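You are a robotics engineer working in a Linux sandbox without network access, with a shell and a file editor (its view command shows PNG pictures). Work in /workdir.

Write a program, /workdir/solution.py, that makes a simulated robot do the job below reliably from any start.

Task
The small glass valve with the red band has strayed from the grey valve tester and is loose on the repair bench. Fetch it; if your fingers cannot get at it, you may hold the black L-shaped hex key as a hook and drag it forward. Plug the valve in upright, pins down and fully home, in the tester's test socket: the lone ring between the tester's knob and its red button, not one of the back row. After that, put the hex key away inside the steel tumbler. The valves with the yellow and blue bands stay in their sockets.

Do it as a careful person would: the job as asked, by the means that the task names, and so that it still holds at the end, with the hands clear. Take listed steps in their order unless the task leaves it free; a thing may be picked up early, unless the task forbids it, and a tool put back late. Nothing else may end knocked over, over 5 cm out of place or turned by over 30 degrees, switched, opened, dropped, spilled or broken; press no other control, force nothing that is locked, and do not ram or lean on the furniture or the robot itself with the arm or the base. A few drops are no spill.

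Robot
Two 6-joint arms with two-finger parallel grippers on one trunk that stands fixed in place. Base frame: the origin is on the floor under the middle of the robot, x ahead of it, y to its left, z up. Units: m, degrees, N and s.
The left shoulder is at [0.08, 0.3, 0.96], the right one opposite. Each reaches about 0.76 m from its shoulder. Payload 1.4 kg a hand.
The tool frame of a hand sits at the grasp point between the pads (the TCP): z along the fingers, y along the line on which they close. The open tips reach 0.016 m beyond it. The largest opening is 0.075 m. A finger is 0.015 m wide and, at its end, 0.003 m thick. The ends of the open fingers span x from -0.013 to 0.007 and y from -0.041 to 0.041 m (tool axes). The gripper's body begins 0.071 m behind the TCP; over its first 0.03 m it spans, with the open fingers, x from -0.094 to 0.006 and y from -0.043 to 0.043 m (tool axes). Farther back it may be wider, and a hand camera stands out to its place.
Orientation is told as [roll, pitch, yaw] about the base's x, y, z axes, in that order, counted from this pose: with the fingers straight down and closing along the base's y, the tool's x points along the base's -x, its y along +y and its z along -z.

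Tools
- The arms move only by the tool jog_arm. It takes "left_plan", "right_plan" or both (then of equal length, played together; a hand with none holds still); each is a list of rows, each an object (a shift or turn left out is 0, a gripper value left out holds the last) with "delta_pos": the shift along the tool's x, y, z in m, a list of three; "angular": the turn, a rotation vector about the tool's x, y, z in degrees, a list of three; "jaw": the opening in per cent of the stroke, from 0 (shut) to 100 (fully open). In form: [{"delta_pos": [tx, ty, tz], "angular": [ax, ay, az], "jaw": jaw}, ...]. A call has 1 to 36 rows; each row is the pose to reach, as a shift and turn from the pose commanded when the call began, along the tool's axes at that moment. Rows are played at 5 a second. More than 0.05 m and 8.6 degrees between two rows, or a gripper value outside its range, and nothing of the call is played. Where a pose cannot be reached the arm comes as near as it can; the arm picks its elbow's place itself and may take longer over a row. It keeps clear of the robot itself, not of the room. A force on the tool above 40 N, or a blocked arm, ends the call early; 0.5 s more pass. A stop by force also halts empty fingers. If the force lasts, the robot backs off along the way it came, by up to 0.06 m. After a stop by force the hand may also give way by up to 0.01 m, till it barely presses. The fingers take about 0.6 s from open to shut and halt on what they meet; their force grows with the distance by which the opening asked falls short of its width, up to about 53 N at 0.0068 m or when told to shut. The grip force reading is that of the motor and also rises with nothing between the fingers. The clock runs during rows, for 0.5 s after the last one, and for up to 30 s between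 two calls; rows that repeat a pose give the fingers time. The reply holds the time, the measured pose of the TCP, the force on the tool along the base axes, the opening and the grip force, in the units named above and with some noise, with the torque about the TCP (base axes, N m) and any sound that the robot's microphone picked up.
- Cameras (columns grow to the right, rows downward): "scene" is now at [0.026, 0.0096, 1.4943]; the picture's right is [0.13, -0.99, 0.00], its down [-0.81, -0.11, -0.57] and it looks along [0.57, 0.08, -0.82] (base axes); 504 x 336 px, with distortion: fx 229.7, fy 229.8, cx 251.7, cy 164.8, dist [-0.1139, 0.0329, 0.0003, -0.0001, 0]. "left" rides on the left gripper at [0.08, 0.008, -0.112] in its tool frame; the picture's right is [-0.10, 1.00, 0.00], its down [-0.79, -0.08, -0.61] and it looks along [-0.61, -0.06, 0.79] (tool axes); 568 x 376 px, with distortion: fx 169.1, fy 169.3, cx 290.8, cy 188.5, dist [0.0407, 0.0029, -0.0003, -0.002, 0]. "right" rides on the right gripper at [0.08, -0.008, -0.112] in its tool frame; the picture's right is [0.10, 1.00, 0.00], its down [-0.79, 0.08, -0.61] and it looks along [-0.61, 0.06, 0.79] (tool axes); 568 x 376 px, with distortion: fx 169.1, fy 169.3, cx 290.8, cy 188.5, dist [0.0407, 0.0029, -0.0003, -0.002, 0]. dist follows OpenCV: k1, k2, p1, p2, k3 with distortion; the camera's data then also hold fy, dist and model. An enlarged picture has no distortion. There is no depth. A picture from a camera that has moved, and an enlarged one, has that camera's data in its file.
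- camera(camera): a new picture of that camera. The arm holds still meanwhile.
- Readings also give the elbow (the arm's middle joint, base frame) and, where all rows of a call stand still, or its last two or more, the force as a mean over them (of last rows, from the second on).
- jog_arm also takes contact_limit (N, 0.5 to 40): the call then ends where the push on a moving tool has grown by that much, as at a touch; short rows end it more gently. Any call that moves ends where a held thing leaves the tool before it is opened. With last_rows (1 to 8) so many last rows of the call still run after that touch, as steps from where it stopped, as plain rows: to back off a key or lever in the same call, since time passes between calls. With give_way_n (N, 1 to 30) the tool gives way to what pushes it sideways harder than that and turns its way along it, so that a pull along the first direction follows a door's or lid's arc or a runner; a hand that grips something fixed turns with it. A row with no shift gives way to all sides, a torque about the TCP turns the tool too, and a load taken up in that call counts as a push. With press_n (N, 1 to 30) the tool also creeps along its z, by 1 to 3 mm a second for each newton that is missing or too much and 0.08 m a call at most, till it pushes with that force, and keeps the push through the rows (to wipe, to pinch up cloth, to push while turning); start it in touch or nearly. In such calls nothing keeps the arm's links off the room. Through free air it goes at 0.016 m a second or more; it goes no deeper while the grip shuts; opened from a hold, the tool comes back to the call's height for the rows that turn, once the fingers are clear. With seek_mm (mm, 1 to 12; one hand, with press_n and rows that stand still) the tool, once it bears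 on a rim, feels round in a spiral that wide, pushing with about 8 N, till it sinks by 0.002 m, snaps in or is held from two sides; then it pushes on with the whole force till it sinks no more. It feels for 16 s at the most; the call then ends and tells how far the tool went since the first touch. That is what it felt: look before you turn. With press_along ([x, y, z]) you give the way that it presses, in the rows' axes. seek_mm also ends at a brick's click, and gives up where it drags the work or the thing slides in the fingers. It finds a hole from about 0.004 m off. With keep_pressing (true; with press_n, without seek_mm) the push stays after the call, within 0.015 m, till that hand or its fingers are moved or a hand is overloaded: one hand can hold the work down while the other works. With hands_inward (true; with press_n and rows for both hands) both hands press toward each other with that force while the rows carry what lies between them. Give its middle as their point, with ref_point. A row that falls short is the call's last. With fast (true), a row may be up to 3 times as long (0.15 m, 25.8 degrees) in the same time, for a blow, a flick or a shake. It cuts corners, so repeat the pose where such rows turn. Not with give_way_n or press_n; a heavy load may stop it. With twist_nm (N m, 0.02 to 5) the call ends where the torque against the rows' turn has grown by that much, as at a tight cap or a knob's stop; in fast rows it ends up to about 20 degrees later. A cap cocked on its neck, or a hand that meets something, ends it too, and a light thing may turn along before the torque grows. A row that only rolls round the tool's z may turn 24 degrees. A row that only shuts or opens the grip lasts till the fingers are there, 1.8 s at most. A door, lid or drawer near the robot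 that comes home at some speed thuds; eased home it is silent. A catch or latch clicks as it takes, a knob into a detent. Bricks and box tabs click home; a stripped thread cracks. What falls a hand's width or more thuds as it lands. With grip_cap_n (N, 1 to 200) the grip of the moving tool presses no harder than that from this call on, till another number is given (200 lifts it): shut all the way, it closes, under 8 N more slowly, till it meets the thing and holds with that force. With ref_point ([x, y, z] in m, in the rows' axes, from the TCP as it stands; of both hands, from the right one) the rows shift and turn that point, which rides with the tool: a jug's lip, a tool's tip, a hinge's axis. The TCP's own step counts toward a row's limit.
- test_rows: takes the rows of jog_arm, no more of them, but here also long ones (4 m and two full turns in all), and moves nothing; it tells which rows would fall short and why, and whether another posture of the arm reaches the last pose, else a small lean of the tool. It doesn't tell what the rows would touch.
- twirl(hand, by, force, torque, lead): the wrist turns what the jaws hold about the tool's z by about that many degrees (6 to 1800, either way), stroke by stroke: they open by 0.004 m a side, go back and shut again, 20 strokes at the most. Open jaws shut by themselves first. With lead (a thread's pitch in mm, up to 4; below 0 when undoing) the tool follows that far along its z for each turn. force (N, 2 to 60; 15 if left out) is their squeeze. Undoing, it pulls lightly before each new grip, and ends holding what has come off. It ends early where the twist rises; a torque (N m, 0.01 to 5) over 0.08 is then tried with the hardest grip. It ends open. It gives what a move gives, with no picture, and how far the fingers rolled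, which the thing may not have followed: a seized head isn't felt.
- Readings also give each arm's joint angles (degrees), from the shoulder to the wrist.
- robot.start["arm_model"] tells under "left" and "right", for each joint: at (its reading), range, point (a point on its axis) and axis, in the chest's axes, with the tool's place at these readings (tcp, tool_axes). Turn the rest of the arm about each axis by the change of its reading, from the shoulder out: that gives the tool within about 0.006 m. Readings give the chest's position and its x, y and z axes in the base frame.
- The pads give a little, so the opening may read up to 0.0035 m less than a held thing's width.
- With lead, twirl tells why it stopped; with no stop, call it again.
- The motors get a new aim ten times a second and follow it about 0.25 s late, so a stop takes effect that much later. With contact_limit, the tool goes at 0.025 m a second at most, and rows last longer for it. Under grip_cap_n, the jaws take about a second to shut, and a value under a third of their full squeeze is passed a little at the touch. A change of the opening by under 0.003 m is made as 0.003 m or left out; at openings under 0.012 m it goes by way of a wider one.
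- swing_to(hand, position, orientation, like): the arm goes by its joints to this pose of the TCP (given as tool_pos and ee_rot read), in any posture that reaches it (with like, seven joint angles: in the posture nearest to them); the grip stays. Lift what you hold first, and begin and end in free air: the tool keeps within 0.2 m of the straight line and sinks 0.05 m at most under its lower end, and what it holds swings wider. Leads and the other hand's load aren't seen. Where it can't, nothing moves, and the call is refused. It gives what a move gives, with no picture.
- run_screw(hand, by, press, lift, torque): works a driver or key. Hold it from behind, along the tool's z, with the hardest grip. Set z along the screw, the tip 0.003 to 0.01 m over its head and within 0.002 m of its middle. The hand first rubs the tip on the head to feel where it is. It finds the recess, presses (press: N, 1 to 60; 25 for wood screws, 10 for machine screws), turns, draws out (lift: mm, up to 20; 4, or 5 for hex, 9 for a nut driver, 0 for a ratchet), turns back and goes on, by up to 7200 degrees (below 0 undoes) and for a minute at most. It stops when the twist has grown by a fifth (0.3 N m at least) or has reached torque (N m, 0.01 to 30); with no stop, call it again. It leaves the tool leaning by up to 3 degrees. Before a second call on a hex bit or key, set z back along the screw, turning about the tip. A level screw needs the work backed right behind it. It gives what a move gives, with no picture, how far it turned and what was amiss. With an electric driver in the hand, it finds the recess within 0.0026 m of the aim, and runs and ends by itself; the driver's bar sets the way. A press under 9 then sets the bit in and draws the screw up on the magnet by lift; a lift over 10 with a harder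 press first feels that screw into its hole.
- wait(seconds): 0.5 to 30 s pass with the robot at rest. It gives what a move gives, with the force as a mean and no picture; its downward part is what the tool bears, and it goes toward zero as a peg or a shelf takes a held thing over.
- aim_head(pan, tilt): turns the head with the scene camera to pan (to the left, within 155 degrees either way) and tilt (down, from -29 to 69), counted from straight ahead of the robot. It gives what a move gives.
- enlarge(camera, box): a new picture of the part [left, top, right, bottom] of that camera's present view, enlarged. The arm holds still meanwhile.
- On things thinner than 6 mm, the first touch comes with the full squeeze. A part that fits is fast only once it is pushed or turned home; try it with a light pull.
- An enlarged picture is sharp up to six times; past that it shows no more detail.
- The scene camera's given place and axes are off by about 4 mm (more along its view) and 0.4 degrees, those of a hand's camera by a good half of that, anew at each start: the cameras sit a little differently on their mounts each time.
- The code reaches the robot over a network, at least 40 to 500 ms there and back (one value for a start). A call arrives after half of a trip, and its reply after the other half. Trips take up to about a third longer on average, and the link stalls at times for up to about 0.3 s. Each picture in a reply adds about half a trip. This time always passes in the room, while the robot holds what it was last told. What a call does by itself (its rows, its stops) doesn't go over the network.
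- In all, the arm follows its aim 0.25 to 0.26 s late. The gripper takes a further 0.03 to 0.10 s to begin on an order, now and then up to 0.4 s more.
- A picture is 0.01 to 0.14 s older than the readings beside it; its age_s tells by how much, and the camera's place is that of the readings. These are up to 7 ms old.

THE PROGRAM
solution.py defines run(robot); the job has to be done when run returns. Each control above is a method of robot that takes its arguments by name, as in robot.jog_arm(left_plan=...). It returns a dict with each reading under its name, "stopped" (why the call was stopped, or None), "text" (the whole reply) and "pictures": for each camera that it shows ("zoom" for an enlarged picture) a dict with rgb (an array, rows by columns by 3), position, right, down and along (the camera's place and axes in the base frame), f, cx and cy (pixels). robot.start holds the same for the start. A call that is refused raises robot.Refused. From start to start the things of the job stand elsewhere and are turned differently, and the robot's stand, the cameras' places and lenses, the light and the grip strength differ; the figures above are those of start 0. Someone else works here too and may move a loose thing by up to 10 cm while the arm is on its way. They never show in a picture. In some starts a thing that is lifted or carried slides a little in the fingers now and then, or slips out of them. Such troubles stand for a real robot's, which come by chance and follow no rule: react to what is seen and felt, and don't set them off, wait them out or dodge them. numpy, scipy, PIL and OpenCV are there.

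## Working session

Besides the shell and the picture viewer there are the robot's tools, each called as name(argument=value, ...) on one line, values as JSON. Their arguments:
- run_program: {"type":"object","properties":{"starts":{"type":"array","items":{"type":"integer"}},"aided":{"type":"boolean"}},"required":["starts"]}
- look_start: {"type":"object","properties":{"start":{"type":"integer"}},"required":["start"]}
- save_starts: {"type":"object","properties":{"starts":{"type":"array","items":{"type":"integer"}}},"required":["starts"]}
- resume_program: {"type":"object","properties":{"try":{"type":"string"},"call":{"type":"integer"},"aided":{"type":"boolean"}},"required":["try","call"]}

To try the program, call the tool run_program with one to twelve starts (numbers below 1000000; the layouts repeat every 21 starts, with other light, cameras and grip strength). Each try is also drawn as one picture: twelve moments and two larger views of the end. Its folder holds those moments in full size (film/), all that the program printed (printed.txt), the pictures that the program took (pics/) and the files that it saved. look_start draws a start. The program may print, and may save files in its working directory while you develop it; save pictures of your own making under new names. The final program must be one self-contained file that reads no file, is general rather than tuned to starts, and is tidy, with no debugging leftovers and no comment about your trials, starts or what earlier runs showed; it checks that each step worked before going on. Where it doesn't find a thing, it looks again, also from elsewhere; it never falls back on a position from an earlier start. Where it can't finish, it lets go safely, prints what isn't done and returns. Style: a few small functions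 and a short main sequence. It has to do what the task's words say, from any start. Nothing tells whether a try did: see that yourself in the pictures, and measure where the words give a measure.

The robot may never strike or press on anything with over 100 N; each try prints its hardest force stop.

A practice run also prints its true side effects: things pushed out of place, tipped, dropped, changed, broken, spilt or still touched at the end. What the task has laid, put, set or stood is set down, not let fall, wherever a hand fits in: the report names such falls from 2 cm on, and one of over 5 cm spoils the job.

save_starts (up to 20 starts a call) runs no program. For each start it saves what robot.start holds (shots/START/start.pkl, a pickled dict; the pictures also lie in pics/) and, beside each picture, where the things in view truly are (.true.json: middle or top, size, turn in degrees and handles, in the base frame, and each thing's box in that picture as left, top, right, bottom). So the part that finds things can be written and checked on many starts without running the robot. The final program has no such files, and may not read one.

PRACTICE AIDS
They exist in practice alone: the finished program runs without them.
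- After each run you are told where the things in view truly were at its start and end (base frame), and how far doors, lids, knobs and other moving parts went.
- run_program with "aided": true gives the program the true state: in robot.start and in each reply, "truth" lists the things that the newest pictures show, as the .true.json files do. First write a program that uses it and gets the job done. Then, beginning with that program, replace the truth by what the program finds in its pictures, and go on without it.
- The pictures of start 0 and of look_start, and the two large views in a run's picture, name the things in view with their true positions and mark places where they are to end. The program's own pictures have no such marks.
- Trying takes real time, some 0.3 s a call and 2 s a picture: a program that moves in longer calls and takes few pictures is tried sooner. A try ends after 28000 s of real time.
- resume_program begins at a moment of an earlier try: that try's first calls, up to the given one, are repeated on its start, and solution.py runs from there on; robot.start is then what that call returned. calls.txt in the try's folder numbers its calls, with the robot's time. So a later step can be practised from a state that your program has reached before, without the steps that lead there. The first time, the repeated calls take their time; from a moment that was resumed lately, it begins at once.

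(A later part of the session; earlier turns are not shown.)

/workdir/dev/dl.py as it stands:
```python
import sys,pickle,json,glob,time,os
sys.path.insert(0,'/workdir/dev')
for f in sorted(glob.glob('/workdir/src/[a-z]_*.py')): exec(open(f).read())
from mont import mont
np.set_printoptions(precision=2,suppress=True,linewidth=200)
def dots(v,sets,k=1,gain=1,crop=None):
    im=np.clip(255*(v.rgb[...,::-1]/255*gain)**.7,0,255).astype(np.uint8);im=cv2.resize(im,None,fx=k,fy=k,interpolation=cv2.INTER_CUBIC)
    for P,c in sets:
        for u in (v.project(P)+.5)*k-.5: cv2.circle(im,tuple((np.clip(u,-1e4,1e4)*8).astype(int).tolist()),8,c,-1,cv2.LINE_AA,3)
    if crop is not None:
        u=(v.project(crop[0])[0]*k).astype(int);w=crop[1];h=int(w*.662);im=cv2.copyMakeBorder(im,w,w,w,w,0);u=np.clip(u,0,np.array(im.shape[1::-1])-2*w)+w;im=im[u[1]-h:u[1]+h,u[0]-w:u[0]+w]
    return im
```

```bash
cd /workdir && cat src/d_find.py src/e_plan.py
```

```text
# ---------------------------------------------------------------- finding the loose things
# The valve's frame has its origin at the pins' tips and z toward its top. The key's frame has
# its origin in the bend, z along the long arm and the short arm along y.

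VALVE_RADIUS, BAND, MICA = 0.0107, np.array([0.0098, 0.0168]), 0.0515
VALVE_GRIP, DOME = 0.043 * Z, 0.057 * Z
KEY_LONG, KEY_SHORT, KEY_HALF = 0.092, 0.033, 0.0025
KEY_BODY = np.array([KEY_SHORT * Y, 0 * Z, KEY_LONG * Z])
TUMBLER_RADIUS, TUMBLER_BORE = 0.0372, 0.0315
TUMBLER_RIM, TUMBLER_FLOOR = BENCH + 0.087, BENCH + 0.005
WORK_AREA = np.array([[-0.19, -0.45], [0.19, 0.55]])


def lying(position, heading, flip=0):
    """Pose of a thing whose z lies level toward a heading; its x points down unless flipped."""
    return pose(shift=position) @ about(Z, heading) @ about(Y, 90) @ about(Z, flip)


def in_work_area(points):
    return ((points[..., :2] > WORK_AREA[0]) & (points[..., :2] < WORK_AREA[1])).all(-1)


def on_tester(points, margin=0.0):
    return (np.abs(points[..., :2] - [0.05, -0.04]) < np.array([0.11, 0.2]) + margin).all(-1)


def bench_cells(height, step):
    cells = grid(*(np.arange(low, high, step) for low, high in WORK_AREA.T), [height])
    return cells[~on_tester(cells)]


def best_match(score, poses, count, turns, steps):
    """Take so many of the best poses and nudge them, along the bench and about the vertical,
    toward a higher score. Returns the best pose and its score."""
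    if not len(poses):
        return None, 0
    matches = []
    for best in poses[np.argsort(-score(poses))[:count]]:
        for turn, step in zip(turns, steps):
            nudges = grid(*[np.arange(-3, 4) * step] * 2, np.unique(np.arange(-2, 3) * turn))
            nearby = pivot(best[:3, 3], nudges[:, 2:] * Z, nudges * [1, 1, 0]) @ best
            scores = score(nearby)
            best = nearby[np.argmax(scores)]
        matches.append((best, scores.max()))
    return max(matches, key=lambda match: match[1])


def band_outline(eye):
    """The red band's outline as seen from a point, in the valve's frame."""
    edge = np.degrees(np.arccos(min(1, VALVE_RADIUS / size(eye[:2]))))
    arc = about(Z, bearing(eye) + edge * np.linspace(-0.8, 0.8, 10))[:, :3, 0]
    sides = about(Z, bearing(eye) + edge * np.repeat([1, -1], 6))[:, :3, 0]
    heights = np.r_[np.repeat(BAND, 10), np.tile(np.linspace(*BAND, 10)[2:-2], 2)]
    tangents = np.r_[np.cross(Z, arc), np.cross(arc, Z), np.outer(np.repeat([1, -1], 6), Z)]
    return VALVE_RADIUS * np.r_[arc, arc, sides] + np.outer(heights, Z), tangents


def band_edges(view, valve, search):
    """Points of the band's outline, their normals, the distances along these at which the picture
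    shows its edges, and which are on its sides. It is looked for as far as search from its pose."""
    scale = view.scale(valve[:3, 3])
    points, tangents = band_outline(place(inverse(valve), view.eye))
    pixels, normals, weights = outline_in(view, place(valve, points), tangents @ valve[:3, :3].T)
    red = blurred(view.rgb @ RED, max(0.8, 0.0003 * scale))
    reddest = sample(red, pixels + search * scale * circle(8)[:, None, :2]).max(initial=5)
    slope = slopes(red / reddest)
    pixels = pixels + match_outline(slope, pixels, normals, weights, search * scale)[0]
    steps = np.linspace(-1, 1, 41) * max(2, 0.001 * scale)
    found = sample(slope, pixels[:, None] + steps[:, None] * normals[:, None])
    across = (found * normals[:, None]).sum(-1)
    best = across.argmax(1)
    good = (across.max(1) > max(0.04, 0.35 * np.percentile(across.max(1), 75))) & (best % 40 > 0)
    good &= good.mean() > 0.4
    distances = (pixels * normals).sum(-1) + steps[best]
    return points[good], normals[good], distances[good], tangents[good, 2] ** 2


def trace_band(views, start, doubt):
    """Fit the valve's pose to the red band's edges. doubt: how far the band may be turned about,
    and shifted along, the axes of start. Returns the pose and each view's share of edges seen."""
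    middle, values = pose(shift=BAND.mean() * Z), np.zeros(7)
    scales = [view.scale(start[:3, 3]) for view in views]

    def valve(values):
        return start @ middle @ pose(values[..., :3], values[..., 3:6]) @ inverse(middle)

    def model(values):      # the last value tells how much narrower shade makes the band look
        parts = [(view.project(place(valve(values), points)) * normals).sum(-1)
                 + scale * sides * values[..., 6:]
                 for view, scale, (points, normals, _, sides) in zip(views, scales, edges)]
        return np.concatenate(parts, -1)

    for search in (3 * max(doubt[3:]), 0.003):
        edges = [band_edges(view, valve(values), search) for view in views]
        counts = [len(edge[0]) for edge in edges]
        if any(counts):
            values, _, _ = estimate(model, np.concatenate([edge[2] for edge in edges]),
                                    np.repeat(0.4 + 0.0002 * np.array(scales), counts),
                                    np.zeros(7), np.diag([*doubt, 0.001]) ** 2)
    return valve(values), np.array(counts) / 32


def on_socket(view):
    """The view, shifted so that the test socket falls exactly where the picture shows it."""
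    outline = outline_in(view, *mark_outline("socket", view.eye))
    slope = slopes(view.brightness(), 1.2)
    shift, share = match_outline(slope, *outline, 0.003 * view.scale(0 * Z))
    x, y = view.lens[:2, 2] + shift * (share > 0.45)
    return View(dict(view.picture, cx=x, cy=y), view.pose)


def body_score(view, valves):
    """How well the view shows, at these poses, a bright mica arc between a grey dome and a grey
    core, with the wooden bench beside them."""
    logs = np.log(blurred(view.rgb, max(0.5, 0.0004 * view.scale(valves[0, :3, 3]))) + 4)
    warmth, light = logs[..., 0] - logs[..., 2], logs[..., 1:].mean(-1)
    eyes = unit(place(inverse(valves), view.eye) - MICA * Z)
    facing = valves @ pose(np.outer(bearing(eyes), Z), MICA * Z)
    dome = facing @ pose(np.outer(np.degrees(np.arcsin(eyes[:, 2])), -Y), 0.0045 * Z)
    arc = about(Z, np.linspace(-60, 60, 9))[:, :3, 0]
    spokes = about(X, np.linspace(-100, 100, 9))[:, :3, 2]
    mica, over, under = (view.at(light, place(facing, radius * arc + height * Z))
                         for radius, height in ((0.0089, 0), (0.0083, 0.002), (0.0103, -0.0016)))
    ridge = np.clip(np.minimum(mica - over, mica - under).reshape(-1, 3, 3).mean(-1) / 0.25, -1, 1)
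    outside, inside = (view.at(warmth, place(dome, radius * spokes)) for radius in (0.0125, 0.006))
    beside, core = (view.at(warmth, place(facing, grid([0], [-y, y], [-0.021, -0.017, -0.013])))
                    for y in (0.0085, 0.002))
    grey = np.clip(np.c_[outside - inside, beside - core].reshape(-1, 5, 3).mean(-1) / 0.45, -1, 1)
    return np.nan_to_num(ridge.min(-1) + ridge.mean(-1) + 2 * grey.mean(-1)) / 4


def likeliest_body(view):
    """The best match for a valve that stands on the bench, and its score."""
    height, width = view.rgb.shape[:2]
    pixels = grid(np.arange(0, width, 1.6), np.arange(0, height, 1.6))
    feet = view.on_level(pixels, BENCH + MICA) - MICA * Z
    plugged = clearance(view.on_level(pixels, MICA)[:, None], FITTINGS) < 0.01
    steep = unit(view.eye - feet)[:, 2] > 0.52
    valves = pose(shift=feet[in_work_area(feet) & ~on_tester(feet) & ~plugged & steep])
    return best_match(lambda valves: body_score(view, valves), valves, 3, [0], [0.0004])


def red_spots(view):
    """Middles of the red patches that are about as large as the band, with the level under each."""
    strength = blurred(view.rgb @ RED, 0.8)
    for pixel, area in zip(*blobs((view.redness(1) > 0.35) & (strength > 8))):
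        level = 0 if on_tester(view.on_level(pixel, 0.012)[0]) else BENCH
        spot = view.on_level(pixel, level + BAND.mean())[0]
        scale = view.scale(spot)
        is_button = size(pixel - view.project(MARKS["button"][0] + 0.004 * Z)[0]) < 0.015 * scale
        if in_work_area(spot) and area > 8 and 4e-5 < area / scale ** 2 < 8e-4 and not is_button:
            yield spot, level


def match_glass(view, valve, reach):
    """How well the outline of the glass's top fits within reach of this pose, and at what shift."""
    dome = place(valve, DOME)
    toward, scale = unit(view.eye - dome), view.scale(dome)
    side = unit(np.cross(valve[:3, 2], toward))
    angles = np.r_[[-90] * 6, np.linspace(-75, 75, 12), [90] * 6]
    spokes = about(toward, angles)[:, :3, :3] @ np.cross(toward, side)
    depths = np.r_[np.linspace(0.02, 0.003, 6), [0] * 12, np.linspace(0.003, 0.02, 6)]
    points = dome + 0.0102 * spokes - np.outer(depths, valve[:3, 2])
    pixels, normals, _ = outline_in(view, points, np.cross(spokes, toward))
    shifts = scale * grid(*[np.arange(-reach, reach, 0.0003)] * 2)
    found = np.stack([sample(slopes(np.log(view.rgb[..., colour] + 10), 0.0004 * scale),
                             pixels + shifts[:, None]) for colour in (0, 2)])
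    across, strength = ((found * normals).sum(-1) ** 2).sum(0), (found ** 2).sum((0, -1))
    fits = ((2 * across - strength) / (strength + (60 / scale) ** 2)).reshape(-1, 4, 6).mean(-1)
    scores = (fits.min(-1) + fits.mean(-1)) / 2
    return scores.max(), shifts[np.argmax(scores)]


def fit_valve(view, spot, level):
    """Pose of a standing or lying valve whose band shows at a spot, and how well it fits."""
    upright = spot + 0.008 * unit((spot - view.eye) * [1, 1, 0])
    flat = view.on_level(view.project(spot), level + 1.6 * VALVE_RADIUS)[0] - 0.6 * VALVE_RADIUS * Z
    starts = [(pose(shift=upright), [0.5, 0.5, 0.01, 0.003, 0.003, 0.001])]
    starts += [(lying(flat, heading), [15, 1, 0.01, 0.001, 0.003, 0.003])
               for heading in range(0, 180, 30)]
    valve, share = max((trace_band([view], start @ pose(shift=-BAND.mean() * Z), doubt)
                        for start, doubt in starts), key=lambda fit: fit[1])
    if valve[2, 2] > 0.7:
        return pose(shift=valve[:3, 3] * [1, 1, 0] + level * Z), share[0]
    ends = valve @ pose([[0, 0, 0], [180, 0, 0]], [[0, 0, 0], [0, 0, BAND.sum()]])
    return max(ends, key=lambda end: match_glass(view, end, 0.006)[0]), share[0]


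def spot_valve(camera, view):
    """The valve's pose, by its body or else by its red band; or None."""
    valve, score = likeliest_body(view)
    if score > 0.5:
        valve, score = likeliest_body(camera.zoom(valve[:3, 3] + 0.04 * Z, 0.12))
        if score > 0.62:
            return valve
    for spot, _ in red_spots(view):
        close = camera.zoom(spot, 0.17)
        for spot, level in red_spots(close):
            valve, share = fit_valve(close, spot, level)
            if share > 0.6:
                return valve
    return None


def confirm_valve(arm, valve):
    """The valve's pose if the hand's camera shows the outline of its glass there, else None. What
    little it is off is put down to the arm."""
    dome = place(valve, DOME)
    view = arm.camera.zoom(dome, 0.12)
    score, shift = match_glass(view, valve, 0.01)
    if score < 0.54:
        return None
    arm.correct_by(view, dome, view.project(dome) + shift, 0.0015 * view.scale(dome))
    return valve


def key_score(view, light, keys, hidden=0):
    """How much darker than the bench beside and beyond it every stretch of these keys looks.
    So many of its four stretches may be out of sight, if one end of the long arm shows."""
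    line = np.r_[np.outer(np.linspace(0.012, KEY_LONG - 0.004, 9), Z),
                 np.outer(np.linspace(0.012, KEY_SHORT - 0.004, 3), Y)]
    beside = 0.0075 * np.repeat([Y, Z], [9, 3], axis=0)
    beyond = np.array([(KEY_LONG + 0.006) * Z, (KEY_SHORT + 0.006) * Y, -0.008 * Z, -0.008 * Y])
    values = view.at(light, place(keys, np.r_[line, line + beside, line - beside, beyond]))
    middle, one, other, ends = np.split(values, [12, 24, 36], -1)
    stretches = (np.minimum(one, other) - middle).reshape(-1, 4, 3).mean(-1)
    parts = np.ma.masked_invalid(np.c_[stretches, ends - middle[:, [8, 11, 0, 9]]].clip(-0.2, 0.6))
    enough = (parts[:, :4].count(-1) >= 4 - hidden) & (parts[:, 3:5].count(-1) > 0)
    return (parts.min(-1) + parts[:, :4].mean(-1)).filled(0) * enough


def likeliest_key(view):
    """The best match for a thin dark L on the bench, and its score."""
    light, cells = blurred(view.brightness(), 0.7), bench_cells(BENCH + KEY_HALF, 0.003)
    around = view.at(light, cells[:, None] + 0.009 * circle(8))
    ridge = np.nan_to_num(np.minimum(around[:, :4], around[:, 4:]).max(1) - view.at(light, cells))
    cells = cells[np.argsort(-ridge)[:min(600, 1 + (ridge > 0.2).sum())]]
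    headings, flips = grid(np.arange(0, 360, 6), [0, 180]).T
    keys = (lying(cells[:, None], headings, flips) @ pose(shift=-0.012 * Z)).reshape(-1, 4, 4)
    return best_match(lambda keys: key_score(view, light, keys), keys, 4, (2, 0.7), (15e-4, 5e-4))


def spot_key(camera, view):
    """The key's pose on the bench, or None."""
    key, score = likeliest_key(view)
    if score > 0.55:
        key, score = likeliest_key(camera.zoom(place(key, KEY_BODY).mean(0), 0.22))
    return key if score > 0.85 else None


def confirm_key(arm, key):
    """The key's pose if the hand's camera shows it, past the fingers, about there; else None."""
    view = arm.camera.zoom(place(key, KEY_BODY).mean(0), 0.25)
    light = blurred(view.brightness(), 0.7)
    for finger in np.split(finger_points(arm.opening), 2, axis=1):
        pixels = view.project(place(arm.tool(), finger.reshape(-1, 3)))
        cv2.fillConvexPoly(light, cv2.convexHull(pixels.astype(np.int32)), np.nan)

    def score(keys):
        astray = size(place(keys - key, KEY_BODY)).mean(-1)
        return key_score(view, light, keys, hidden=2) - 10 * astray

    seen, best = best_match(score, key[None], 1, (2, 1, 0.5), (0.002, 0.001, 0.0005))
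    return seen if best > 0.8 else None


def likeliest_tumbler(view):
    """The best match for a shiny ring round a darker inside, and its score."""
    slope, ring = slopes(view.brightness(), 1), circle(28)

    def score(poses):
        inner = view.project(place(poses, TUMBLER_BORE * ring - 0.0055 * Z))
        outer = view.project(place(poses, TUMBLER_RADIUS * ring - 0.002 * Z))
        normals = (np.roll(inner, 1, -2) - np.roll(inner, -1, -2))[..., ::-1] * [1, -1]
        normals /= size(normals)[..., None] + 1e-9
        inner, outer = ((found * normals).sum(-1) / (size(found) + 0.015)
                        for found in (sample(slope, inner), sample(slope, outer)))
        return (2 * inner * np.abs(inner) + outer ** 2).mean(-1) / 3

    cells = bench_cells(TUMBLER_RIM, 0.0035)
    poses = pose(shift=cells[view.shows(view.project(cells))])
    return best_match(score, poses, 1, (0, 0), (0.001, 0.0003))


def spot_tumbler(camera, view):
    """The pose of the tumbler's rim, or None."""
    rim, score = likeliest_tumbler(view)
    if score > 0.5:
        rim, score = likeliest_tumbler(camera.zoom(rim[:3, 3], 0.3))
    return rim if score > 0.55 else None


# ---------------------------------------------------------------- planning

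def block(middle, half=(0, 0), radius=0.0, top=0.0, hollow=-1.0):
    """An upright obstacle: a box with rounded edges, or a tube if it has a hollow radius."""
    return [*middle[:2], *half, radius, top, hollow]


FLOORS = [block((0, 0), (9, 9), top=BENCH), block((0.05, -0.04), (0.11, 0.2))]  # bench and panel
FITTINGS = [block(MARKS["knob"][0], radius=0.016, top=0.02),
            block((-0.003, -0.145), (0.004, 0.055), 0.012, 0.012),              # buttons and switch
            block((0.115, 0.045), (0, 0.025), 0.013, 0.062)]                    # the other valves
# Only the strip of bench in front of the tester is taken to be bare: low gear may stand beside
# the tester, tall gear farther off.
FEET = [block((0.464, 0), (0.5, 9), top=BENCH + 0.008)]
LOW_GEAR = [block((0.482, 0), (0.5, 9), top=BENCH + 0.048)]
TALL_GEAR = [block((0.7, 0), (0.5, 9), top=0.15), block((0.4, -0.8), (0.48, 0.47), top=0.07),
             block((0.4, -1.02), (0.5, 0.47), top=0.18)]


def clearance(points, blocks):
    """The least distance of a set of points (the last axis but one) from the obstacles."""
    least = np.inf
    for x, y, half_x, half_y, radius, top, hollow in blocks:
        out = np.abs(points[..., :2] - [x, y]) - [half_x, half_y]
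        across = size(np.maximum(out, 0)) + np.minimum(out.max(-1), 0)
        beside = np.maximum(across - radius, hollow - across) if hollow > 0 else across - radius
        least = np.minimum(least, np.maximum(beside, points[..., 2] - top).min(-1, initial=np.inf))
    return least


def finger_points(opening):
    """Rows of points round the fingers, from their tips to their roots."""
    tip = grid([-0.007, 0.007], opening / 2 + np.array([0, 0.003]), [0.016])
    tip[2:, 2] = 0.009                      # the fingers slant, and so do their ends
    root = grid([-0.085, 0], opening / 2 + np.array([0, 0.03]), [-0.071])
    finger = np.linspace(tip, root, 10)
    return np.concatenate([finger, finger * [1, -1, 1]], 1)


def hand_clearance(arm, tools, opening, blocks):
    """How far the hand and its camera stay from the obstacles; the fingertips are left out."""
    body = grid(np.linspace(-0.094, 0.006, 4), np.linspace(-0.045, 0.045, 4), [-0.071, -0.1])
    wrist = np.vstack([0.035 * circle(6) + [-0.044, 0, z] for z in (-0.14, -0.19)])
    camera = place(arm.mount, grid([-0.014, 0.014], [-0.014, 0.014], [-0.026, 0]))
    stalk = np.linspace(camera.mean(0), [-0.02, 0, -0.14], 5)
    fingers = finger_points(opening)
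    bulk = place(tools, np.r_[body, wrist, camera, stalk, fingers[4:].reshape(-1, 3)])
    slim = place(tools, fingers[1:4].reshape(-1, 3))
    return np.minimum(clearance(bulk, blocks + LOW_GEAR + TALL_GEAR), clearance(slim, blocks))


def rate(arm, tools, opening, blocks):
    """A merit for room and ease at each of these tool poses; -inf for impossible ones."""
    merits = np.full(len(tools), -np.inf)
    wrists = place(tools, np.array([-0.044, 0, -0.167]))
    tips = place(tools, finger_points(opening)[0])
    left = np.flatnonzero((size(wrists - arm.shoulder()) < 0.64) & (wrists[:, 2] > tools[:, 2, 3])
                          & (clearance(tips, FLOORS) > -0.004))
    room = np.minimum(hand_clearance(arm, tools[left], opening, FLOORS + blocks),
                      clearance(tips[left], blocks))
    left, room = left[room > 0.002], room[room > 0.002]
    if len(left):
        joints, reached = arm.solve(tools[left])
        leeway = arm.chain.leeway(joints)
        ease = -20 / np.maximum(leeway, 3) - np.abs(joints[:, 4] - 90) / 60
        risk = (0.013 / np.minimum(room, 0.025)) ** 2 + 8 * (clearance(tips[left], FEET) < 0)
        merits[left] = np.where(reached & (leeway > 3), ease - risk, -np.inf)
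    return merits


@dataclass
class Choices:
    """Poses to choose from, each with a merit."""
    poses: np.ndarray
    merits: np.ndarray

    @staticmethod
    def only(one):
        return Choices(one[None], np.zeros(1))

    def shun(self, one):
        """Think less of this pose, and of those like it."""
        self.merits -= 3 * np.exp(-size(gap(self.poses, one) / np.repeat([0.015, 15], 3)) ** 2)


def options(arm, thing, places, holds, blocks):
    """Tool poses, and their merits, by the thing's place, its spin and the hold on it."""
    tools = (places.poses[:, None] @ thing.spins)[:, :, None] @ holds.poses
    merits = rate(arm, tools.reshape(-1, 4, 4), thing.gape, blocks).reshape(tools.shape[:3])
    return tools, merits + places.merits[:, None, None] + holds.merits


def best_tool(arm, thing, places, hold, blocks):
    """The best tool pose at which a thing, held so, is at one of the places."""
    tools, merits = options(arm, thing, places, Choices.only(hold), blocks)
    if np.isinf(merits.max()):
        raise Trouble(f"the {arm.side} hand has no room there with the {thing.name}")
    return tools.reshape(-1, 4, 4)[np.argmax(merits)]


def plan(arms, thing, at, targets, blocks):
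    """An arm and a hold that take a thing to a target, and None. Where that can't be done well
    in one go, they take it to a resting place for a second go, which is returned instead."""
    def table(places):
        merits = [options(arm, thing, places, thing.holds, blocks)[1] for arm in arms]
        return np.max(merits, axis=2)

    takes, puts = (table(places).max(1, keepdims=True) for places in (thing.starts(at), targets))
    puts = np.where(thing.final, puts, -np.inf)
    totals = takes + puts
    if totals.max() < -7:
        free = clearance(place(thing.rests.poses, thing.body), blocks) > 0.03
        rests = table(thing.rests) + np.where(free, 0, -np.inf)[:, None]
        second_goes = (rests + puts).max((0, 2))[:, None] - 3
        totals = np.concatenate([totals, takes + rests + second_goes], 1)
    if np.isinf(totals.max()):
        raise Trouble(f"no hand gets at the {thing.name}")
    arm, rest, hold = np.unravel_index(np.argmax(totals), totals.shape)
    return arms[arm], thing.holds.poses[hold], thing.rests.poses[rest - 1] if rest else None


def travel(arm, goal, blocks=(block((0, 0), (9, 9), top=0.066),)):
    """Go to these joint angles by a way that keeps the hand and its load over the obstacles."""
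    lifts, blocks = grid(*[np.arange(0, 33, 2)] * 2), [*FLOORS, *blocks]
    lifts = lifts[np.argsort(lifts.sum(1), kind="stable")]
    starts, ends = arm.commanded - lifts[:, :1] * SHOULDER_DOWN, goal - lifts[:, 1:] * SHOULDER_DOWN
    tools = arm.tool(np.linspace(starts, ends, 24))
    tips = place(tools, np.r_[finger_points(arm.opening)[0], arm.load])
    room = np.minimum(hand_clearance(arm, tools, arm.opening, blocks),
                      clearance(tips, blocks + LOW_GEAR + TALL_GEAR)).min(0)
    room[np.minimum(arm.chain.leeway(starts), arm.chain.leeway(ends)) < 0] = -1
    best = np.argmax(np.minimum(room, 0.028))
    arm.go(starts[best], ends[best], goal)


def lookouts(arm):
    """Joint angles high over the bench from which the hand's camera looks down at it."""
    rows = grid([-0.2, -0.12, -0.04, 0.04], np.arange(-0.3, 0.5, 0.09), [0.14, 0.19],
                [-25, 0, 25], [0, 22, 44], [-70, -35, 0, 35, 70])
    points, (turn, lean, roll) = rows[:, :3], rows[:, 3:].T
    tools = pointing(points, bearing(points - arm.shoulder()) + turn, lean, roll)
    joints, reached = arm.solve(tools[hand_clearance(arm, tools, STROKE, FITTINGS) > 0.05])
    return joints[reached & (arm.chain.leeway(joints) > 8)]


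def in_sight(arm, joints, points):
    """Which of the points the hand's camera would see, past its own fingers, from these angles."""
    local = place(inverse(arm.tool(joints) @ arm.mount), points)
    across, down = np.moveaxis(local[..., :2] / np.maximum(local[..., 2:], 1e-6), -1, 0)
    framed = (np.abs(across) < 1.4) & (down > -0.95)
    return framed & (down < np.abs(across) / 3 - 0.15) & (size(local) < 0.45)


def survey(arm, count):
    """Lookouts that together show the bench round the tester from above, from the right and from
    the left, so that nothing stays hidden behind the gear on it."""
    joints, cells = lookouts(arm), bench_cells(BENCH, 0.04)
    rays = unit((arm.tool(joints) @ arm.mount)[:, None, :3, 3] - cells)
    slants = np.maximum(rays @ np.transpose([Z, [-0.1, -0.7, 0.7], [-0.1, 0.7, 0.7]]), 0)
    whole = np.all([in_sight(arm, joints, cells + 0.06 * side) for side in circle(4)], 0)
    shown = whole[..., None] * slants ** [1, 8, 8]
    unseen = np.exp(-size(cells - [-0.05, 0.2, 0]) ** 2 / 0.1)[:, None] * [3, 1, 1]
    for _ in range(count):
        best = np.argmax((shown * unseen).sum((1, 2)))
        unseen *= 1 - shown[best]
        yield joints[best]


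def spread_out(rows, count):
    """So many of the rows as differ most from each other, beginning with a middling one."""
    chosen = [np.argmin(size(rows - rows.mean(0)))] if len(rows) else []
    while len(chosen) < min(count, len(rows)):
        chosen.append(np.argmax(size(rows[:, None] - rows[chosen]).min(1)))
    return rows[chosen]
```

```bash
cd /workdir && cat src/f_things.py src/g_job.py; cat dev/hook.py dev/x0.py
```

```text
# ---------------------------------------------------------------- how the things are handled

@dataclass
class Thing:
    name: str
    spot: object                    # finds its pose in a view
    confirm: object                 # checks that pose from the hand, just before the grasp
    body: np.ndarray                # points that outline it
    spins: np.ndarray               # turns that leave it looking the same
    holds: Choices                  # tool poses in its frame
    final: np.ndarray               # which of the holds will do at its target
    rests: Choices                  # where it may be put down between two holds
    gape: float                     # the jaws' opening on the way to it
    width: tuple                    # between these readings the jaws hold it

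    def starts(self, at):
        """Poses in which it may be gripped: the shutting jaws turn a lying valve into line."""
        skews = np.arange(-45, 46, 15) if self is VALVE and at[2, 2] < 0.5 else np.zeros(1)
        return Choices(pivot(place(at, VALVE_GRIP), np.outer(skews, Z)) @ at, -(skews / 30) ** 2)


def on_bare_bench(height, flips):
    """Poses of a thing that lies, turned any way, on the strip of bench in front of the tester."""
    y, turn, flip = grid(np.arange(-0.15, 0.3, 0.1), np.arange(0, 360, 30), flips).T
    return lying(np.outer(y, Y) + [-0.11, 0, BENCH + height], turn, flip)


def the_valve():
    """Held from over its top it can be plugged in. The other holds serve to turn it round on the
    bench if it has fallen over."""
    leans = np.r_[grid(np.arange(25, 100, 4), [0]), grid([110, 125, 138, 150], [0]),
                  grid(np.arange(40, 111, 14), [180])]
    lean, roll = np.repeat(leans, 2, axis=0).T
    depth = np.tile([0, 0.009], len(leans))
    holds = pointing(VALVE_GRIP, 0, lean, roll) @ pose(shift=np.outer(-depth, Z))
    rests = np.r_[pose(shift=grid([-0.035, 0.045], [0.045, 0.13], [0])),
                  on_bare_bench(0.015, [0]) @ about(Y, -10) @ pose(shift=-0.033 * Z)]
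    merits = -60 * depth - np.minimum(np.abs(lean - 45) / 25, 1.5) - roll / 180
    return Thing("valve", spot_valve, confirm_valve, body=np.array([0 * Z, 0.066 * Z]),
                 spins=about(Z, np.arange(0, 360, 6)), holds=Choices(holds, merits),
                 final=roll == 0, rests=Choices(rests, 1.5 * (rests[:, 2, 2] - 1)),
                 gape=0.055, width=(0.015, 0.025))


def the_key():
    """Pinched near the tip of its long arm, with the fingers slanting toward the bend, it can be
    turned on end. Pinched elsewhere, it can at least be laid down in a better place."""
    pinches = np.r_[grid([KEY_LONG - 0.01], [0], [0], [0, 10, 20, 30]),
                    grid([0.02, KEY_LONG / 2, KEY_LONG - 0.02], [0], [0, 180], [-40, -20, 0]),
                    grid([0], [0.02], [90, 270], [-40, -20, 0])]
    along, across, heading, slant = np.repeat(pinches, 6, axis=0).T
    flip, tilt = np.tile(grid([0, 180], [-12, 0, 12]), (len(pinches), 1)).T
    hands = about(X, tilt) @ pointing([0, 0, 0], 0, -slant)
    corners = place(hands, finger_points(0)[0, [0, 2]])
    lowest = corners[np.arange(len(hands)), np.argmin(corners[..., 2], axis=1)]
    spots = pose(np.outer(heading, Z), np.c_[along, across, 0 * along]) @ about(X, flip)
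    holds = inverse(lying([0, 0, 0], 0)) @ spots @ pose(shift=-KEY_HALF * Z - lowest) @ hands
    merits = -100 * across - np.abs(tilt) / 6
    rests = on_bare_bench(KEY_HALF, [0, 180]) @ pose(shift=-KEY_BODY.max(0) / 2)
    return Thing("key", spot_key, confirm_key, body=KEY_BODY, spins=np.eye(4)[None],
                 holds=Choices(holds, merits), final=along > KEY_LONG - 0.015,
                 rests=Choices(rests, np.zeros(len(rests))), gape=0.021, width=(0.002, 0.008))


def inside(tumbler):
    """Poses of the key on end in the tumbler, with its bend just over the floor."""
    spin, tilt, height = grid(np.arange(0, 360, 10), [-12, 0, 12], [0.005, 0.01, 0.015]).T
    middles = tumbler[:3, 3] * [1, 1, 0] + np.outer(TUMBLER_FLOOR + height, Z)
    poses = pose(np.outer(spin, Z), middles) @ about(Y, tilt) @ pose(shift=-KEY_SHORT / 2 * Y)
    return Choices(poses, -np.abs(tilt) / 24 - 200 * height)


VALVE, KEY = the_valve(), the_key()
SEATED = pose(shift=-0.005 * Z)     # the valve, fully home in the test socket


# ---------------------------------------------------------------- the robot at the bench

def park(arm):
    """Fold the arm up, out of the scene camera's view."""
    side, pan = (1 if arm.side == "left" else -1), arm.robot.start["head pan, tilt"][0]
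    joints = np.array([arm.chain.leftward * side * max(side * pan + 60, 30), -30, 120, 30, 90, 0])
    if np.abs(joints - arm.commanded).max() > 1:
        travel(arm, joints)


def find_tester(robot):
    """The tester's pose in the base frame."""
    camera, (pan, tilt) = Camera(robot, "scene", camera_pose), robot.start["head pan, tilt"]
    for turn, nod in ((0, 0), (15, -8), (-15, -8), (45, 0), (-45, 0)):
        if turn:
            robot.aim_head(pan=pan + turn, tilt=tilt + nod)
        rough = guess_tester(camera.look())
        if rough is not None:
            tester = locate_tester(camera.zoom(place(rough, 0.05 * X), 0.46), rough)
            if tester is not None:
                return tester
    raise Trouble("the tester is not in sight")


def calibrate(arm):
    """Learn the arm's errors from several views of the tester."""
    joints, good = lookouts(arm), 0
    marks = np.array([middle for middle, _ in MARKS.values()])
    for lookout in spread_out(joints[in_sight(arm, joints, marks).sum(-1) >= 4], 14):
        travel(arm, lookout)
        arm.look()
        good += len(arm.marks_seen) >= 3
        if good == 6:
            arm.calibrated = True
            return
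    raise Trouble(f"the {arm.side} hand's camera does not find the tester")


class Workplace:
    """The calibrated arms, the scene camera and the tumbler that stands in the way."""

    def __init__(self, robot):
        self.robot, arms = robot, [Arm(robot, side) for side in ("left", "right")]
        for arm in arms:
            arm.go(arm.chain.solve(pose(shift=0.16 * Z) @ arm.tool(), arm.joints)[0])
            park(arm)
        base = inverse(find_tester(robot))
        self.scene = Camera(robot, "scene", lambda picture: base @ camera_pose(picture))
        for arm in arms:
            arm.base = base
        self.arms = [arm for arm in arms if len(lookouts(arm)) > 50]
        self.fittings = list(FITTINGS)
        self.tumbler = self.find("tumbler", spot_tumbler)

    def blocks(self):
        tumbler = block(self.tumbler[:2, 3], (0, 0), TUMBLER_RADIUS, TUMBLER_RIM, TUMBLER_BORE)
        return [*self.fittings, tumbler]

    def get_ready(self, arm):
        for other in self.arms:
            if other is not arm:
                park(other)
        if not arm.calibrated:
            calibrate(arm)

    def scene_views(self):
        for arm in self.arms:
            park(arm)
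        self.scene.look()
        for y in (0.24, -0.14, 0.44, -0.36):
            yield self.scene, self.scene.zoom(np.array([0, y, BENCH]), 0.52)

    def hand_views(self):
        for arm in self.arms:
            self.get_ready(arm)
            for lookout in survey(arm, 12):
                travel(arm, lookout)
                yield arm.camera, arm.look()

    def find(self, name, spot):
        for views in (self.scene_views(), self.hand_views()):
            for camera, view in views:
                at = spot(camera, view)
                if at is not None:
                    return at
        raise Trouble(f"the {name} is nowhere to be seen")


# ---------------------------------------------------------------- picking up and putting down

def check_grip(arm):
    if not arm.thing.width[0] < arm.opening < arm.thing.width[1]:
        raise Trouble(f"the {arm.thing.name} is not in the fingers")


def grasp(arm, thing, tool, hold):
    joints = arm.reach(tool)
    if size(gap(arm.tool(), tool)[:3]) > 0.08:
        travel(arm, joints - 5 * SHOULDER_DOWN)
    arm.go(joints - 5 * SHOULDER_DOWN)
    if place(tool, finger_points(0)[0])[:, 2].min() < BENCH + 0.001:
        arm.touch(joints)
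    else:
        arm.settle(joints - 2 * SHOULDER_DOWN)
        arm.lower(joints)
    arm.set_jaws(0)
    off = gap(np.eye(4), inverse(tool) @ arm.tool())       # the jaws themselves centre the thing
    arm.thing, arm.hold = thing, hold @ pose(off[4] * Y, off[:3] * [1, 0, 1])
    check_grip(arm)
    arm.lift(6)
    check_grip(arm)


def release(arm):
    gape, arm.thing = arm.thing.gape, None
    arm.set_jaws(gape)
    arm.lift(8)


def put_down(work, arm, places):
    joints = arm.reach(best_tool(arm, arm.thing, places, arm.hold, work.blocks()))
    travel(arm, joints - 3 * SHOULDER_DOWN, work.blocks())
    arm.touch(joints)
    release(arm)


def fetch(work, thing, targets):
    """Get a thing into a hand that can take it to one of the targets; returns that arm."""
    at = work.find(thing.name, thing.spot)
    for _ in range(10):
        arm, hold, rest = plan(work.arms, thing, at, targets, work.blocks())
        planned_blind = not arm.calibrated
        work.get_ready(arm)
        if planned_blind:
            continue
        arm.set_jaws(thing.gape)
        tool = best_tool(arm, thing, thing.starts(at), hold, work.blocks())
        travel(arm, arm.reach(tool) - 5 * SHOULDER_DOWN)
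        arm.look()
        planned, at = at, thing.confirm(arm, at)
        if at is None:
            at = work.find(thing.name, thing.spot)
            work.get_ready(arm)
        if size(place(at, thing.body) - place(planned, thing.body)).max() < 0.012:
            grasp(arm, thing, best_tool(arm, thing, thing.starts(at), hold, work.blocks()), hold)
            if rest is None:
                return arm
            put_down(work, arm, Choices.only(rest))
            at = work.find(thing.name, thing.spot)
    raise Trouble(f"the {thing.name} could not be picked up")


# ---------------------------------------------------------------- the job

def measure_valve(work, arm, expected, doubt):
    """The valve's pose at the socket, from the hand's camera and the scene camera together."""
    arm.look()
    work.scene.look()
    views = [arm.correct(arm.camera.zoom(0.02 * Z, 0.15)), work.scene.zoom(0.02 * Z, 0.15)]
    valve, shares = trace_band([on_socket(view) for view in views], expected, doubt)
    if shares.max() < 0.5:
        raise Trouble("the valve is not seen at the socket")
    return valve


def line_up(work, arm):
    """Hold the valve upright just over the socket; returns the tool's pose for it to be home."""
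    for _ in range(4):
        home = best_tool(arm, VALVE, Choices.only(SEATED), arm.hold, work.blocks())
        arm.settle(arm.reach(pose(shift=0.02 * Z) @ home))
        check_grip(arm)
        upright, expected = home @ inverse(arm.hold), arm.held()
        valve = measure_valve(work, arm, expected, [1, 3, 0.01, 0.004, 0.002, 0.004])
        arm.hold = inverse(valve) @ arm.tool()
        if size(place(valve, VALVE.body) - place(expected, VALVE.body)).max() < 0.0025:
            break
    return upright @ arm.hold


def push_home(arm, home):
    """Set the valve on the socket and push ever harder, till it has snapped in; then once more."""
    arm.sounds = ""
    outward = unit((home[:3, 3] - arm.shoulder()) * [1, 1, 0])      # a sinking hand drifts inward
    arm.touch(arm.reach(pose(shift=0.007 * Z + 0.001 * outward) @ home))
    if arm.held()[2, 3] < -0.002:   # it sank unresisted, so the pins have yet to find their holes
        arm.settle(arm.reach(pose(shift=0.002 * Z) @ home))
    for force in (14, 20, 25, 30, 36):
        arm.push(arm.reach(home), force)
        if "snap" in arm.sounds:
            arm.push(arm.reach(home), force)
            break
    arm.relax()
    return "snap" in arm.sounds


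def plug_valve(work):
    arm = fetch(work, VALVE, Choices.only(SEATED))
    over = best_tool(arm, VALVE, Choices.only(pose(shift=0.025 * Z)), arm.hold, work.blocks())
    travel(arm, arm.reach(over), work.blocks())
    for _ in range(6):
        home = line_up(work, arm)
        if push_home(arm, home):
            break
        arm.lift(3)
    else:
        raise Trouble("the valve does not snap into the socket")
    seated = home @ inverse(arm.hold)
    release(arm)
    valve = measure_valve(work, arm, seated, [2, 2, 0.01, 0.0005, 0.0005, 0.004])
    if valve[2, 3] > SEATED[2, 3] + 0.003:
        raise Trouble("the valve does not sit fully home")
    work.fittings.append(block((0, 0), radius=0.013, top=0.062))


def tumbler_has_moved(work):
    """Look at the tumbler once more; it is taken to be where it was unless it shows elsewhere."""
    work.scene.look()
    known, seen = work.tumbler, spot_tumbler(work.scene, work.scene.zoom(work.tumbler[:3, 3], 0.45))
    work.tumbler = known if seen is None else seen
    return size(gap(known, work.tumbler)[:3]) > 0.008


def stow_key(work):
    work.tumbler = work.find("tumbler", spot_tumbler)
    arm = fetch(work, KEY, inside(work.tumbler))
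    for _ in range(4):
        joints = arm.reach(best_tool(arm, KEY, inside(work.tumbler), arm.hold, work.blocks()))
        travel(arm, joints - 12 * SHOULDER_DOWN, work.blocks())
        arm.settle(joints - 12 * SHOULDER_DOWN)
        check_grip(arm)
        if tumbler_has_moved(work):
            continue
        arm.lower(joints)
        if not tumbler_has_moved(work):
            break
        arm.lift(12)
    else:
        raise Trouble("the tumbler does not stay in place")
    check_grip(arm)
    release(arm)
    for camera, view in work.scene_views():
        if spot_key(camera, view) is not None:
            raise Trouble("the key lies on the bench")


def let_go(work):
    """Set down what a hand still holds and take the hands out of the way."""
    for arm in work.arms:
        if arm.thing:
            arm.thing.holds.shun(arm.hold)
            with suppress(Trouble):
                check_grip(arm)
                put_down(work, arm, arm.thing.rests)
        if arm.thing:
            release(arm)
        park(arm)


def persist(step, work):
    for _ in range(6):
        try:
            let_go(work)
            return step(work)
        except (Trouble, work.robot.Refused) as trouble:
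            print(f"A try went wrong: {trouble}.")
    let_go(work)
    raise Trouble("every try went wrong")


def run(robot):
    steps = {plug_valve: "plugging the valve in", stow_key: "putting the key away"}
    try:
        work = Workplace(robot)
        for step in list(steps):
            persist(step, work)
            del steps[step]
    except (Trouble, robot.Refused) as trouble:
        print(f"Not done: {' and '.join(steps.values())}, as {trouble}.")

# ---- dev only
import pickle, time
np.set_printoptions(precision=2,suppress=True,linewidth=220)
class Spy:
    def __init__(s,r): s.r=r;s.log=[];s.start=r.start;s.Refused=r.Refused;s.notes=[];s.truth=r.start.get('truth')
    def __getattr__(s,n):
        def f(**k):
            r=getattr(s.r,n)(**k);s.log.append((n,k,r));s.last=r
            if r.get('truth'): s.truth=r['truth']
            return r
        return f
    def keep(s,tag,**k): s.notes.append((tag,len(s.log),k))
    def save(s): pickle.dump((s.start,s.log,s.notes),open('log.pkl','wb'))
experiment=main=run
def run(robot):
    spy=Spy(robot)
    try: experiment(spy)
    finally: spy.save()
```

```bash
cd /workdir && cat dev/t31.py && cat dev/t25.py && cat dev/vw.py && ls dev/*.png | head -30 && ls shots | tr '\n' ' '
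```

```text
# top-down warmth maps from scene tiles
exec(open('/workdir/dev/vw.py').read())
ims=[]
xs,ys=np.arange(.12,-.2,-.001),np.arange(.48,-.0,-.001)
G=grid(xs,ys,[BENCH]).reshape(len(xs),len(ys),3)
for run in sys.argv[1:]:
    for i,tag,v,tr,a in walk(run):
        if tag=='scene*' and size(v.on_level([252,168],BENCH)[0,:2]-[0,.24])<.03:
            L=np.log(blurred(v.rgb,1)+4);w=np.nan_to_num(v.at(L[...,0]-L[...,2],G));rgb=np.stack([np.nan_to_num(v.at(v.rgb[...,c],G)) for c in(2,1,0)],-1)
            im=(255*(rgb/255)**.6).astype(np.uint8);wm=cv2.applyColorMap(np.clip(w*170,0,255).astype(np.uint8),cv2.COLORMAP_JET)
            for k in range(20,320,50): im[k,::4]=255
            for k in range(30,480,50): im[::4,k]=255
            ims.append(np.vstack([im,wm]));print(run,i,np.percentile(w[180:280,100:400],[5,50,95]));break
cv2.imwrite('/workdir/dev/v.png',np.hstack(ims))
# planner statistics on random key poses: t25.py N seed starts...
exec(open('/workdir/dev/t7.py').read().split("if __name__")[0])
N=int(sys.argv[1]);rng=np.random.default_rng(int(sys.argv[2]))
for s in map(int,sys.argv[3:]):
    r,arms,T,S=layout(s);arms=[a for a in arms if len(lookouts(a))>50];I=inverse(S);out=[];t0=time.time()
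    tum=pose(shift=place(I,np.array([T['steel tumbler']['centre']]))[0]*[1,1,0]+TUMBLER_RIM*Z) if 'steel tumbler' in T else pose(shift=[-.1,-.15,TUMBLER_RIM])
    blocks=FITTINGS+[block((0,0),radius=.013,top=.062),block(tum[:2,3],radius=TUMBLER_RADIUS,top=TUMBLER_RIM,hollow=TUMBLER_BORE)]
    while len(out)<N:
        at=lying([rng.uniform(-.13,-.06),rng.uniform(.1,.36),BENCH+KEY_HALF],rng.uniform(0,360),180*rng.integers(2))@pose(shift=-KEY_BODY.max(0)/2)
        pts=place(at,KEY_BODY)
        if on_tester(pts,.004).any() or pts[:,0].max()>-.04: continue
        txt=''
        for step in range(3):
            try: a,h,rest=plan(arms,KEY,at,inside(tum),blocks)
            except Trouble: txt+='X';break
            g=best_tool(a,KEY,Choices.only(at),h,blocks);e=best_tool(a,KEY,inside(tum) if rest is None else Choices.only(rest),h,blocks)
            room=lambda g:hand_clearance(a,g[None],.021,FLOORS+blocks)[0]*1e3
            txt+='%s%.0f'%(a.side[0],room(g))+('>' if rest is not None else ':%.0f/h%.0f'%(room(e),((e@inverse(h))[2,3]-TUMBLER_FLOOR)*1e3))
            if rest is None: break
            at=rest
        out.append(txt)
    print(s,mm(tum[:2,3]).round() if 0 else (tum[:2,3]*1e3).round(),' '.join(out),'%.1fs'%((time.time()-t0)/N),flush=True)
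# walk(run): every picture of a logged run as (call, cam, View, truth dict, arm), with the current src
exec(open('/workdir/dev/dl.py').read())
class _R: pass
def truth_frame(start,log):
    al=[t for r in [start]+[l[2] for l in log] for t in r.get('truth') or []]
    g=lambda n:next((np.array(t['centre']) for t in al if t['name']==n),None)
    so,kn=g('valve tester test socket'),g('heater voltage knob')
    if so is None or kn is None:
        v0=next(t for t in al if t['name']=='banded valve' and t['centre'][2]<.86);return pose(v0['yaw']*Z,v0['centre'])@pose(shift=[-.074,-.26,.037])
    return pose(np.round((bearing(kn-so)-90)/5)*5*Z,[so[0],so[1],.89])
def eat(S,r,truth,i):
    for t in r.get('truth') or []:
        c=place(inverse(S),np.array([t['centre']]))[0]
        n={'banded valve':'valve','hex key':'key','steel tumbler':'tumbler'}.get(t['name'])
        if n is None or(n=='valve' and abs(c[0]-.115)<.002 and abs(c[2]-.028)<.002 and min(abs(c[1]-.07),abs(c[1]-.02))<.002):continue
        truth[n]=(c,dict(t,yaw=t['yaw']-bearing(S[:3,0])),i)
def walk(d,state=None):
    d=glob.glob(f'/workdir/runs/*{d}')[0] if '/' not in d else d
    start,log,_=pickle.load(open(d+'/log.pkl','rb'));r=_R();r.start=start
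    if state: r.start,A,base,S=pickle.load(open(f'/workdir/dev/{state}.pkl','rb'))
    else: S=truth_frame(start,log);base=None
    arms={s:Arm(r,s) for s in('left','right')};truth={};eat(S,start,truth,0)
    if state:
        for s,a in arms.items(): a.base=base;a.__dict__.update(A.get(s,{}))
    for i,(n,k,rep) in enumerate(log):
        eat(S,rep,truth,i+1)
        if n not in('camera','enlarge'):
            for a in arms.values(): a.read(rep)
            continue
        cam=k['camera'];p=rep['pictures'][cam if n=='camera' else 'zoom'];tag=cam+('*' if n=='enlarge' else '')
        if cam=='scene':
            if base is None:
                if n=='camera': rough=guess_tester(View(p,camera_pose(p)));continue
                T=locate_tester(View(p,camera_pose(p)),rough)
                if T is None: continue
                base=inverse(T)
                for a in arms.values(): a.base=base
            yield i+1,tag,View(p,base@camera_pose(p)),dict(truth),None
        else:
            a=arms[cam];v=View(p,a.camera.locate(p))
            yield i+1,tag,(a.correct(v) if n=='camera' or size(v.on_level([252,168],0)[0])<.08 else v),dict(truth),a
mm=lambda v:(np.asarray(v)*1e3).round(1)
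dev/m0.png
dev/m1.png
dev/m2.png
dev/m3.png
dev/m4.png
dev/m5.png
dev/v.png
0 1 10 11 12 13 14 15 16 17 18 19 20 21 3 4 44 5 6 7 8 9 
```

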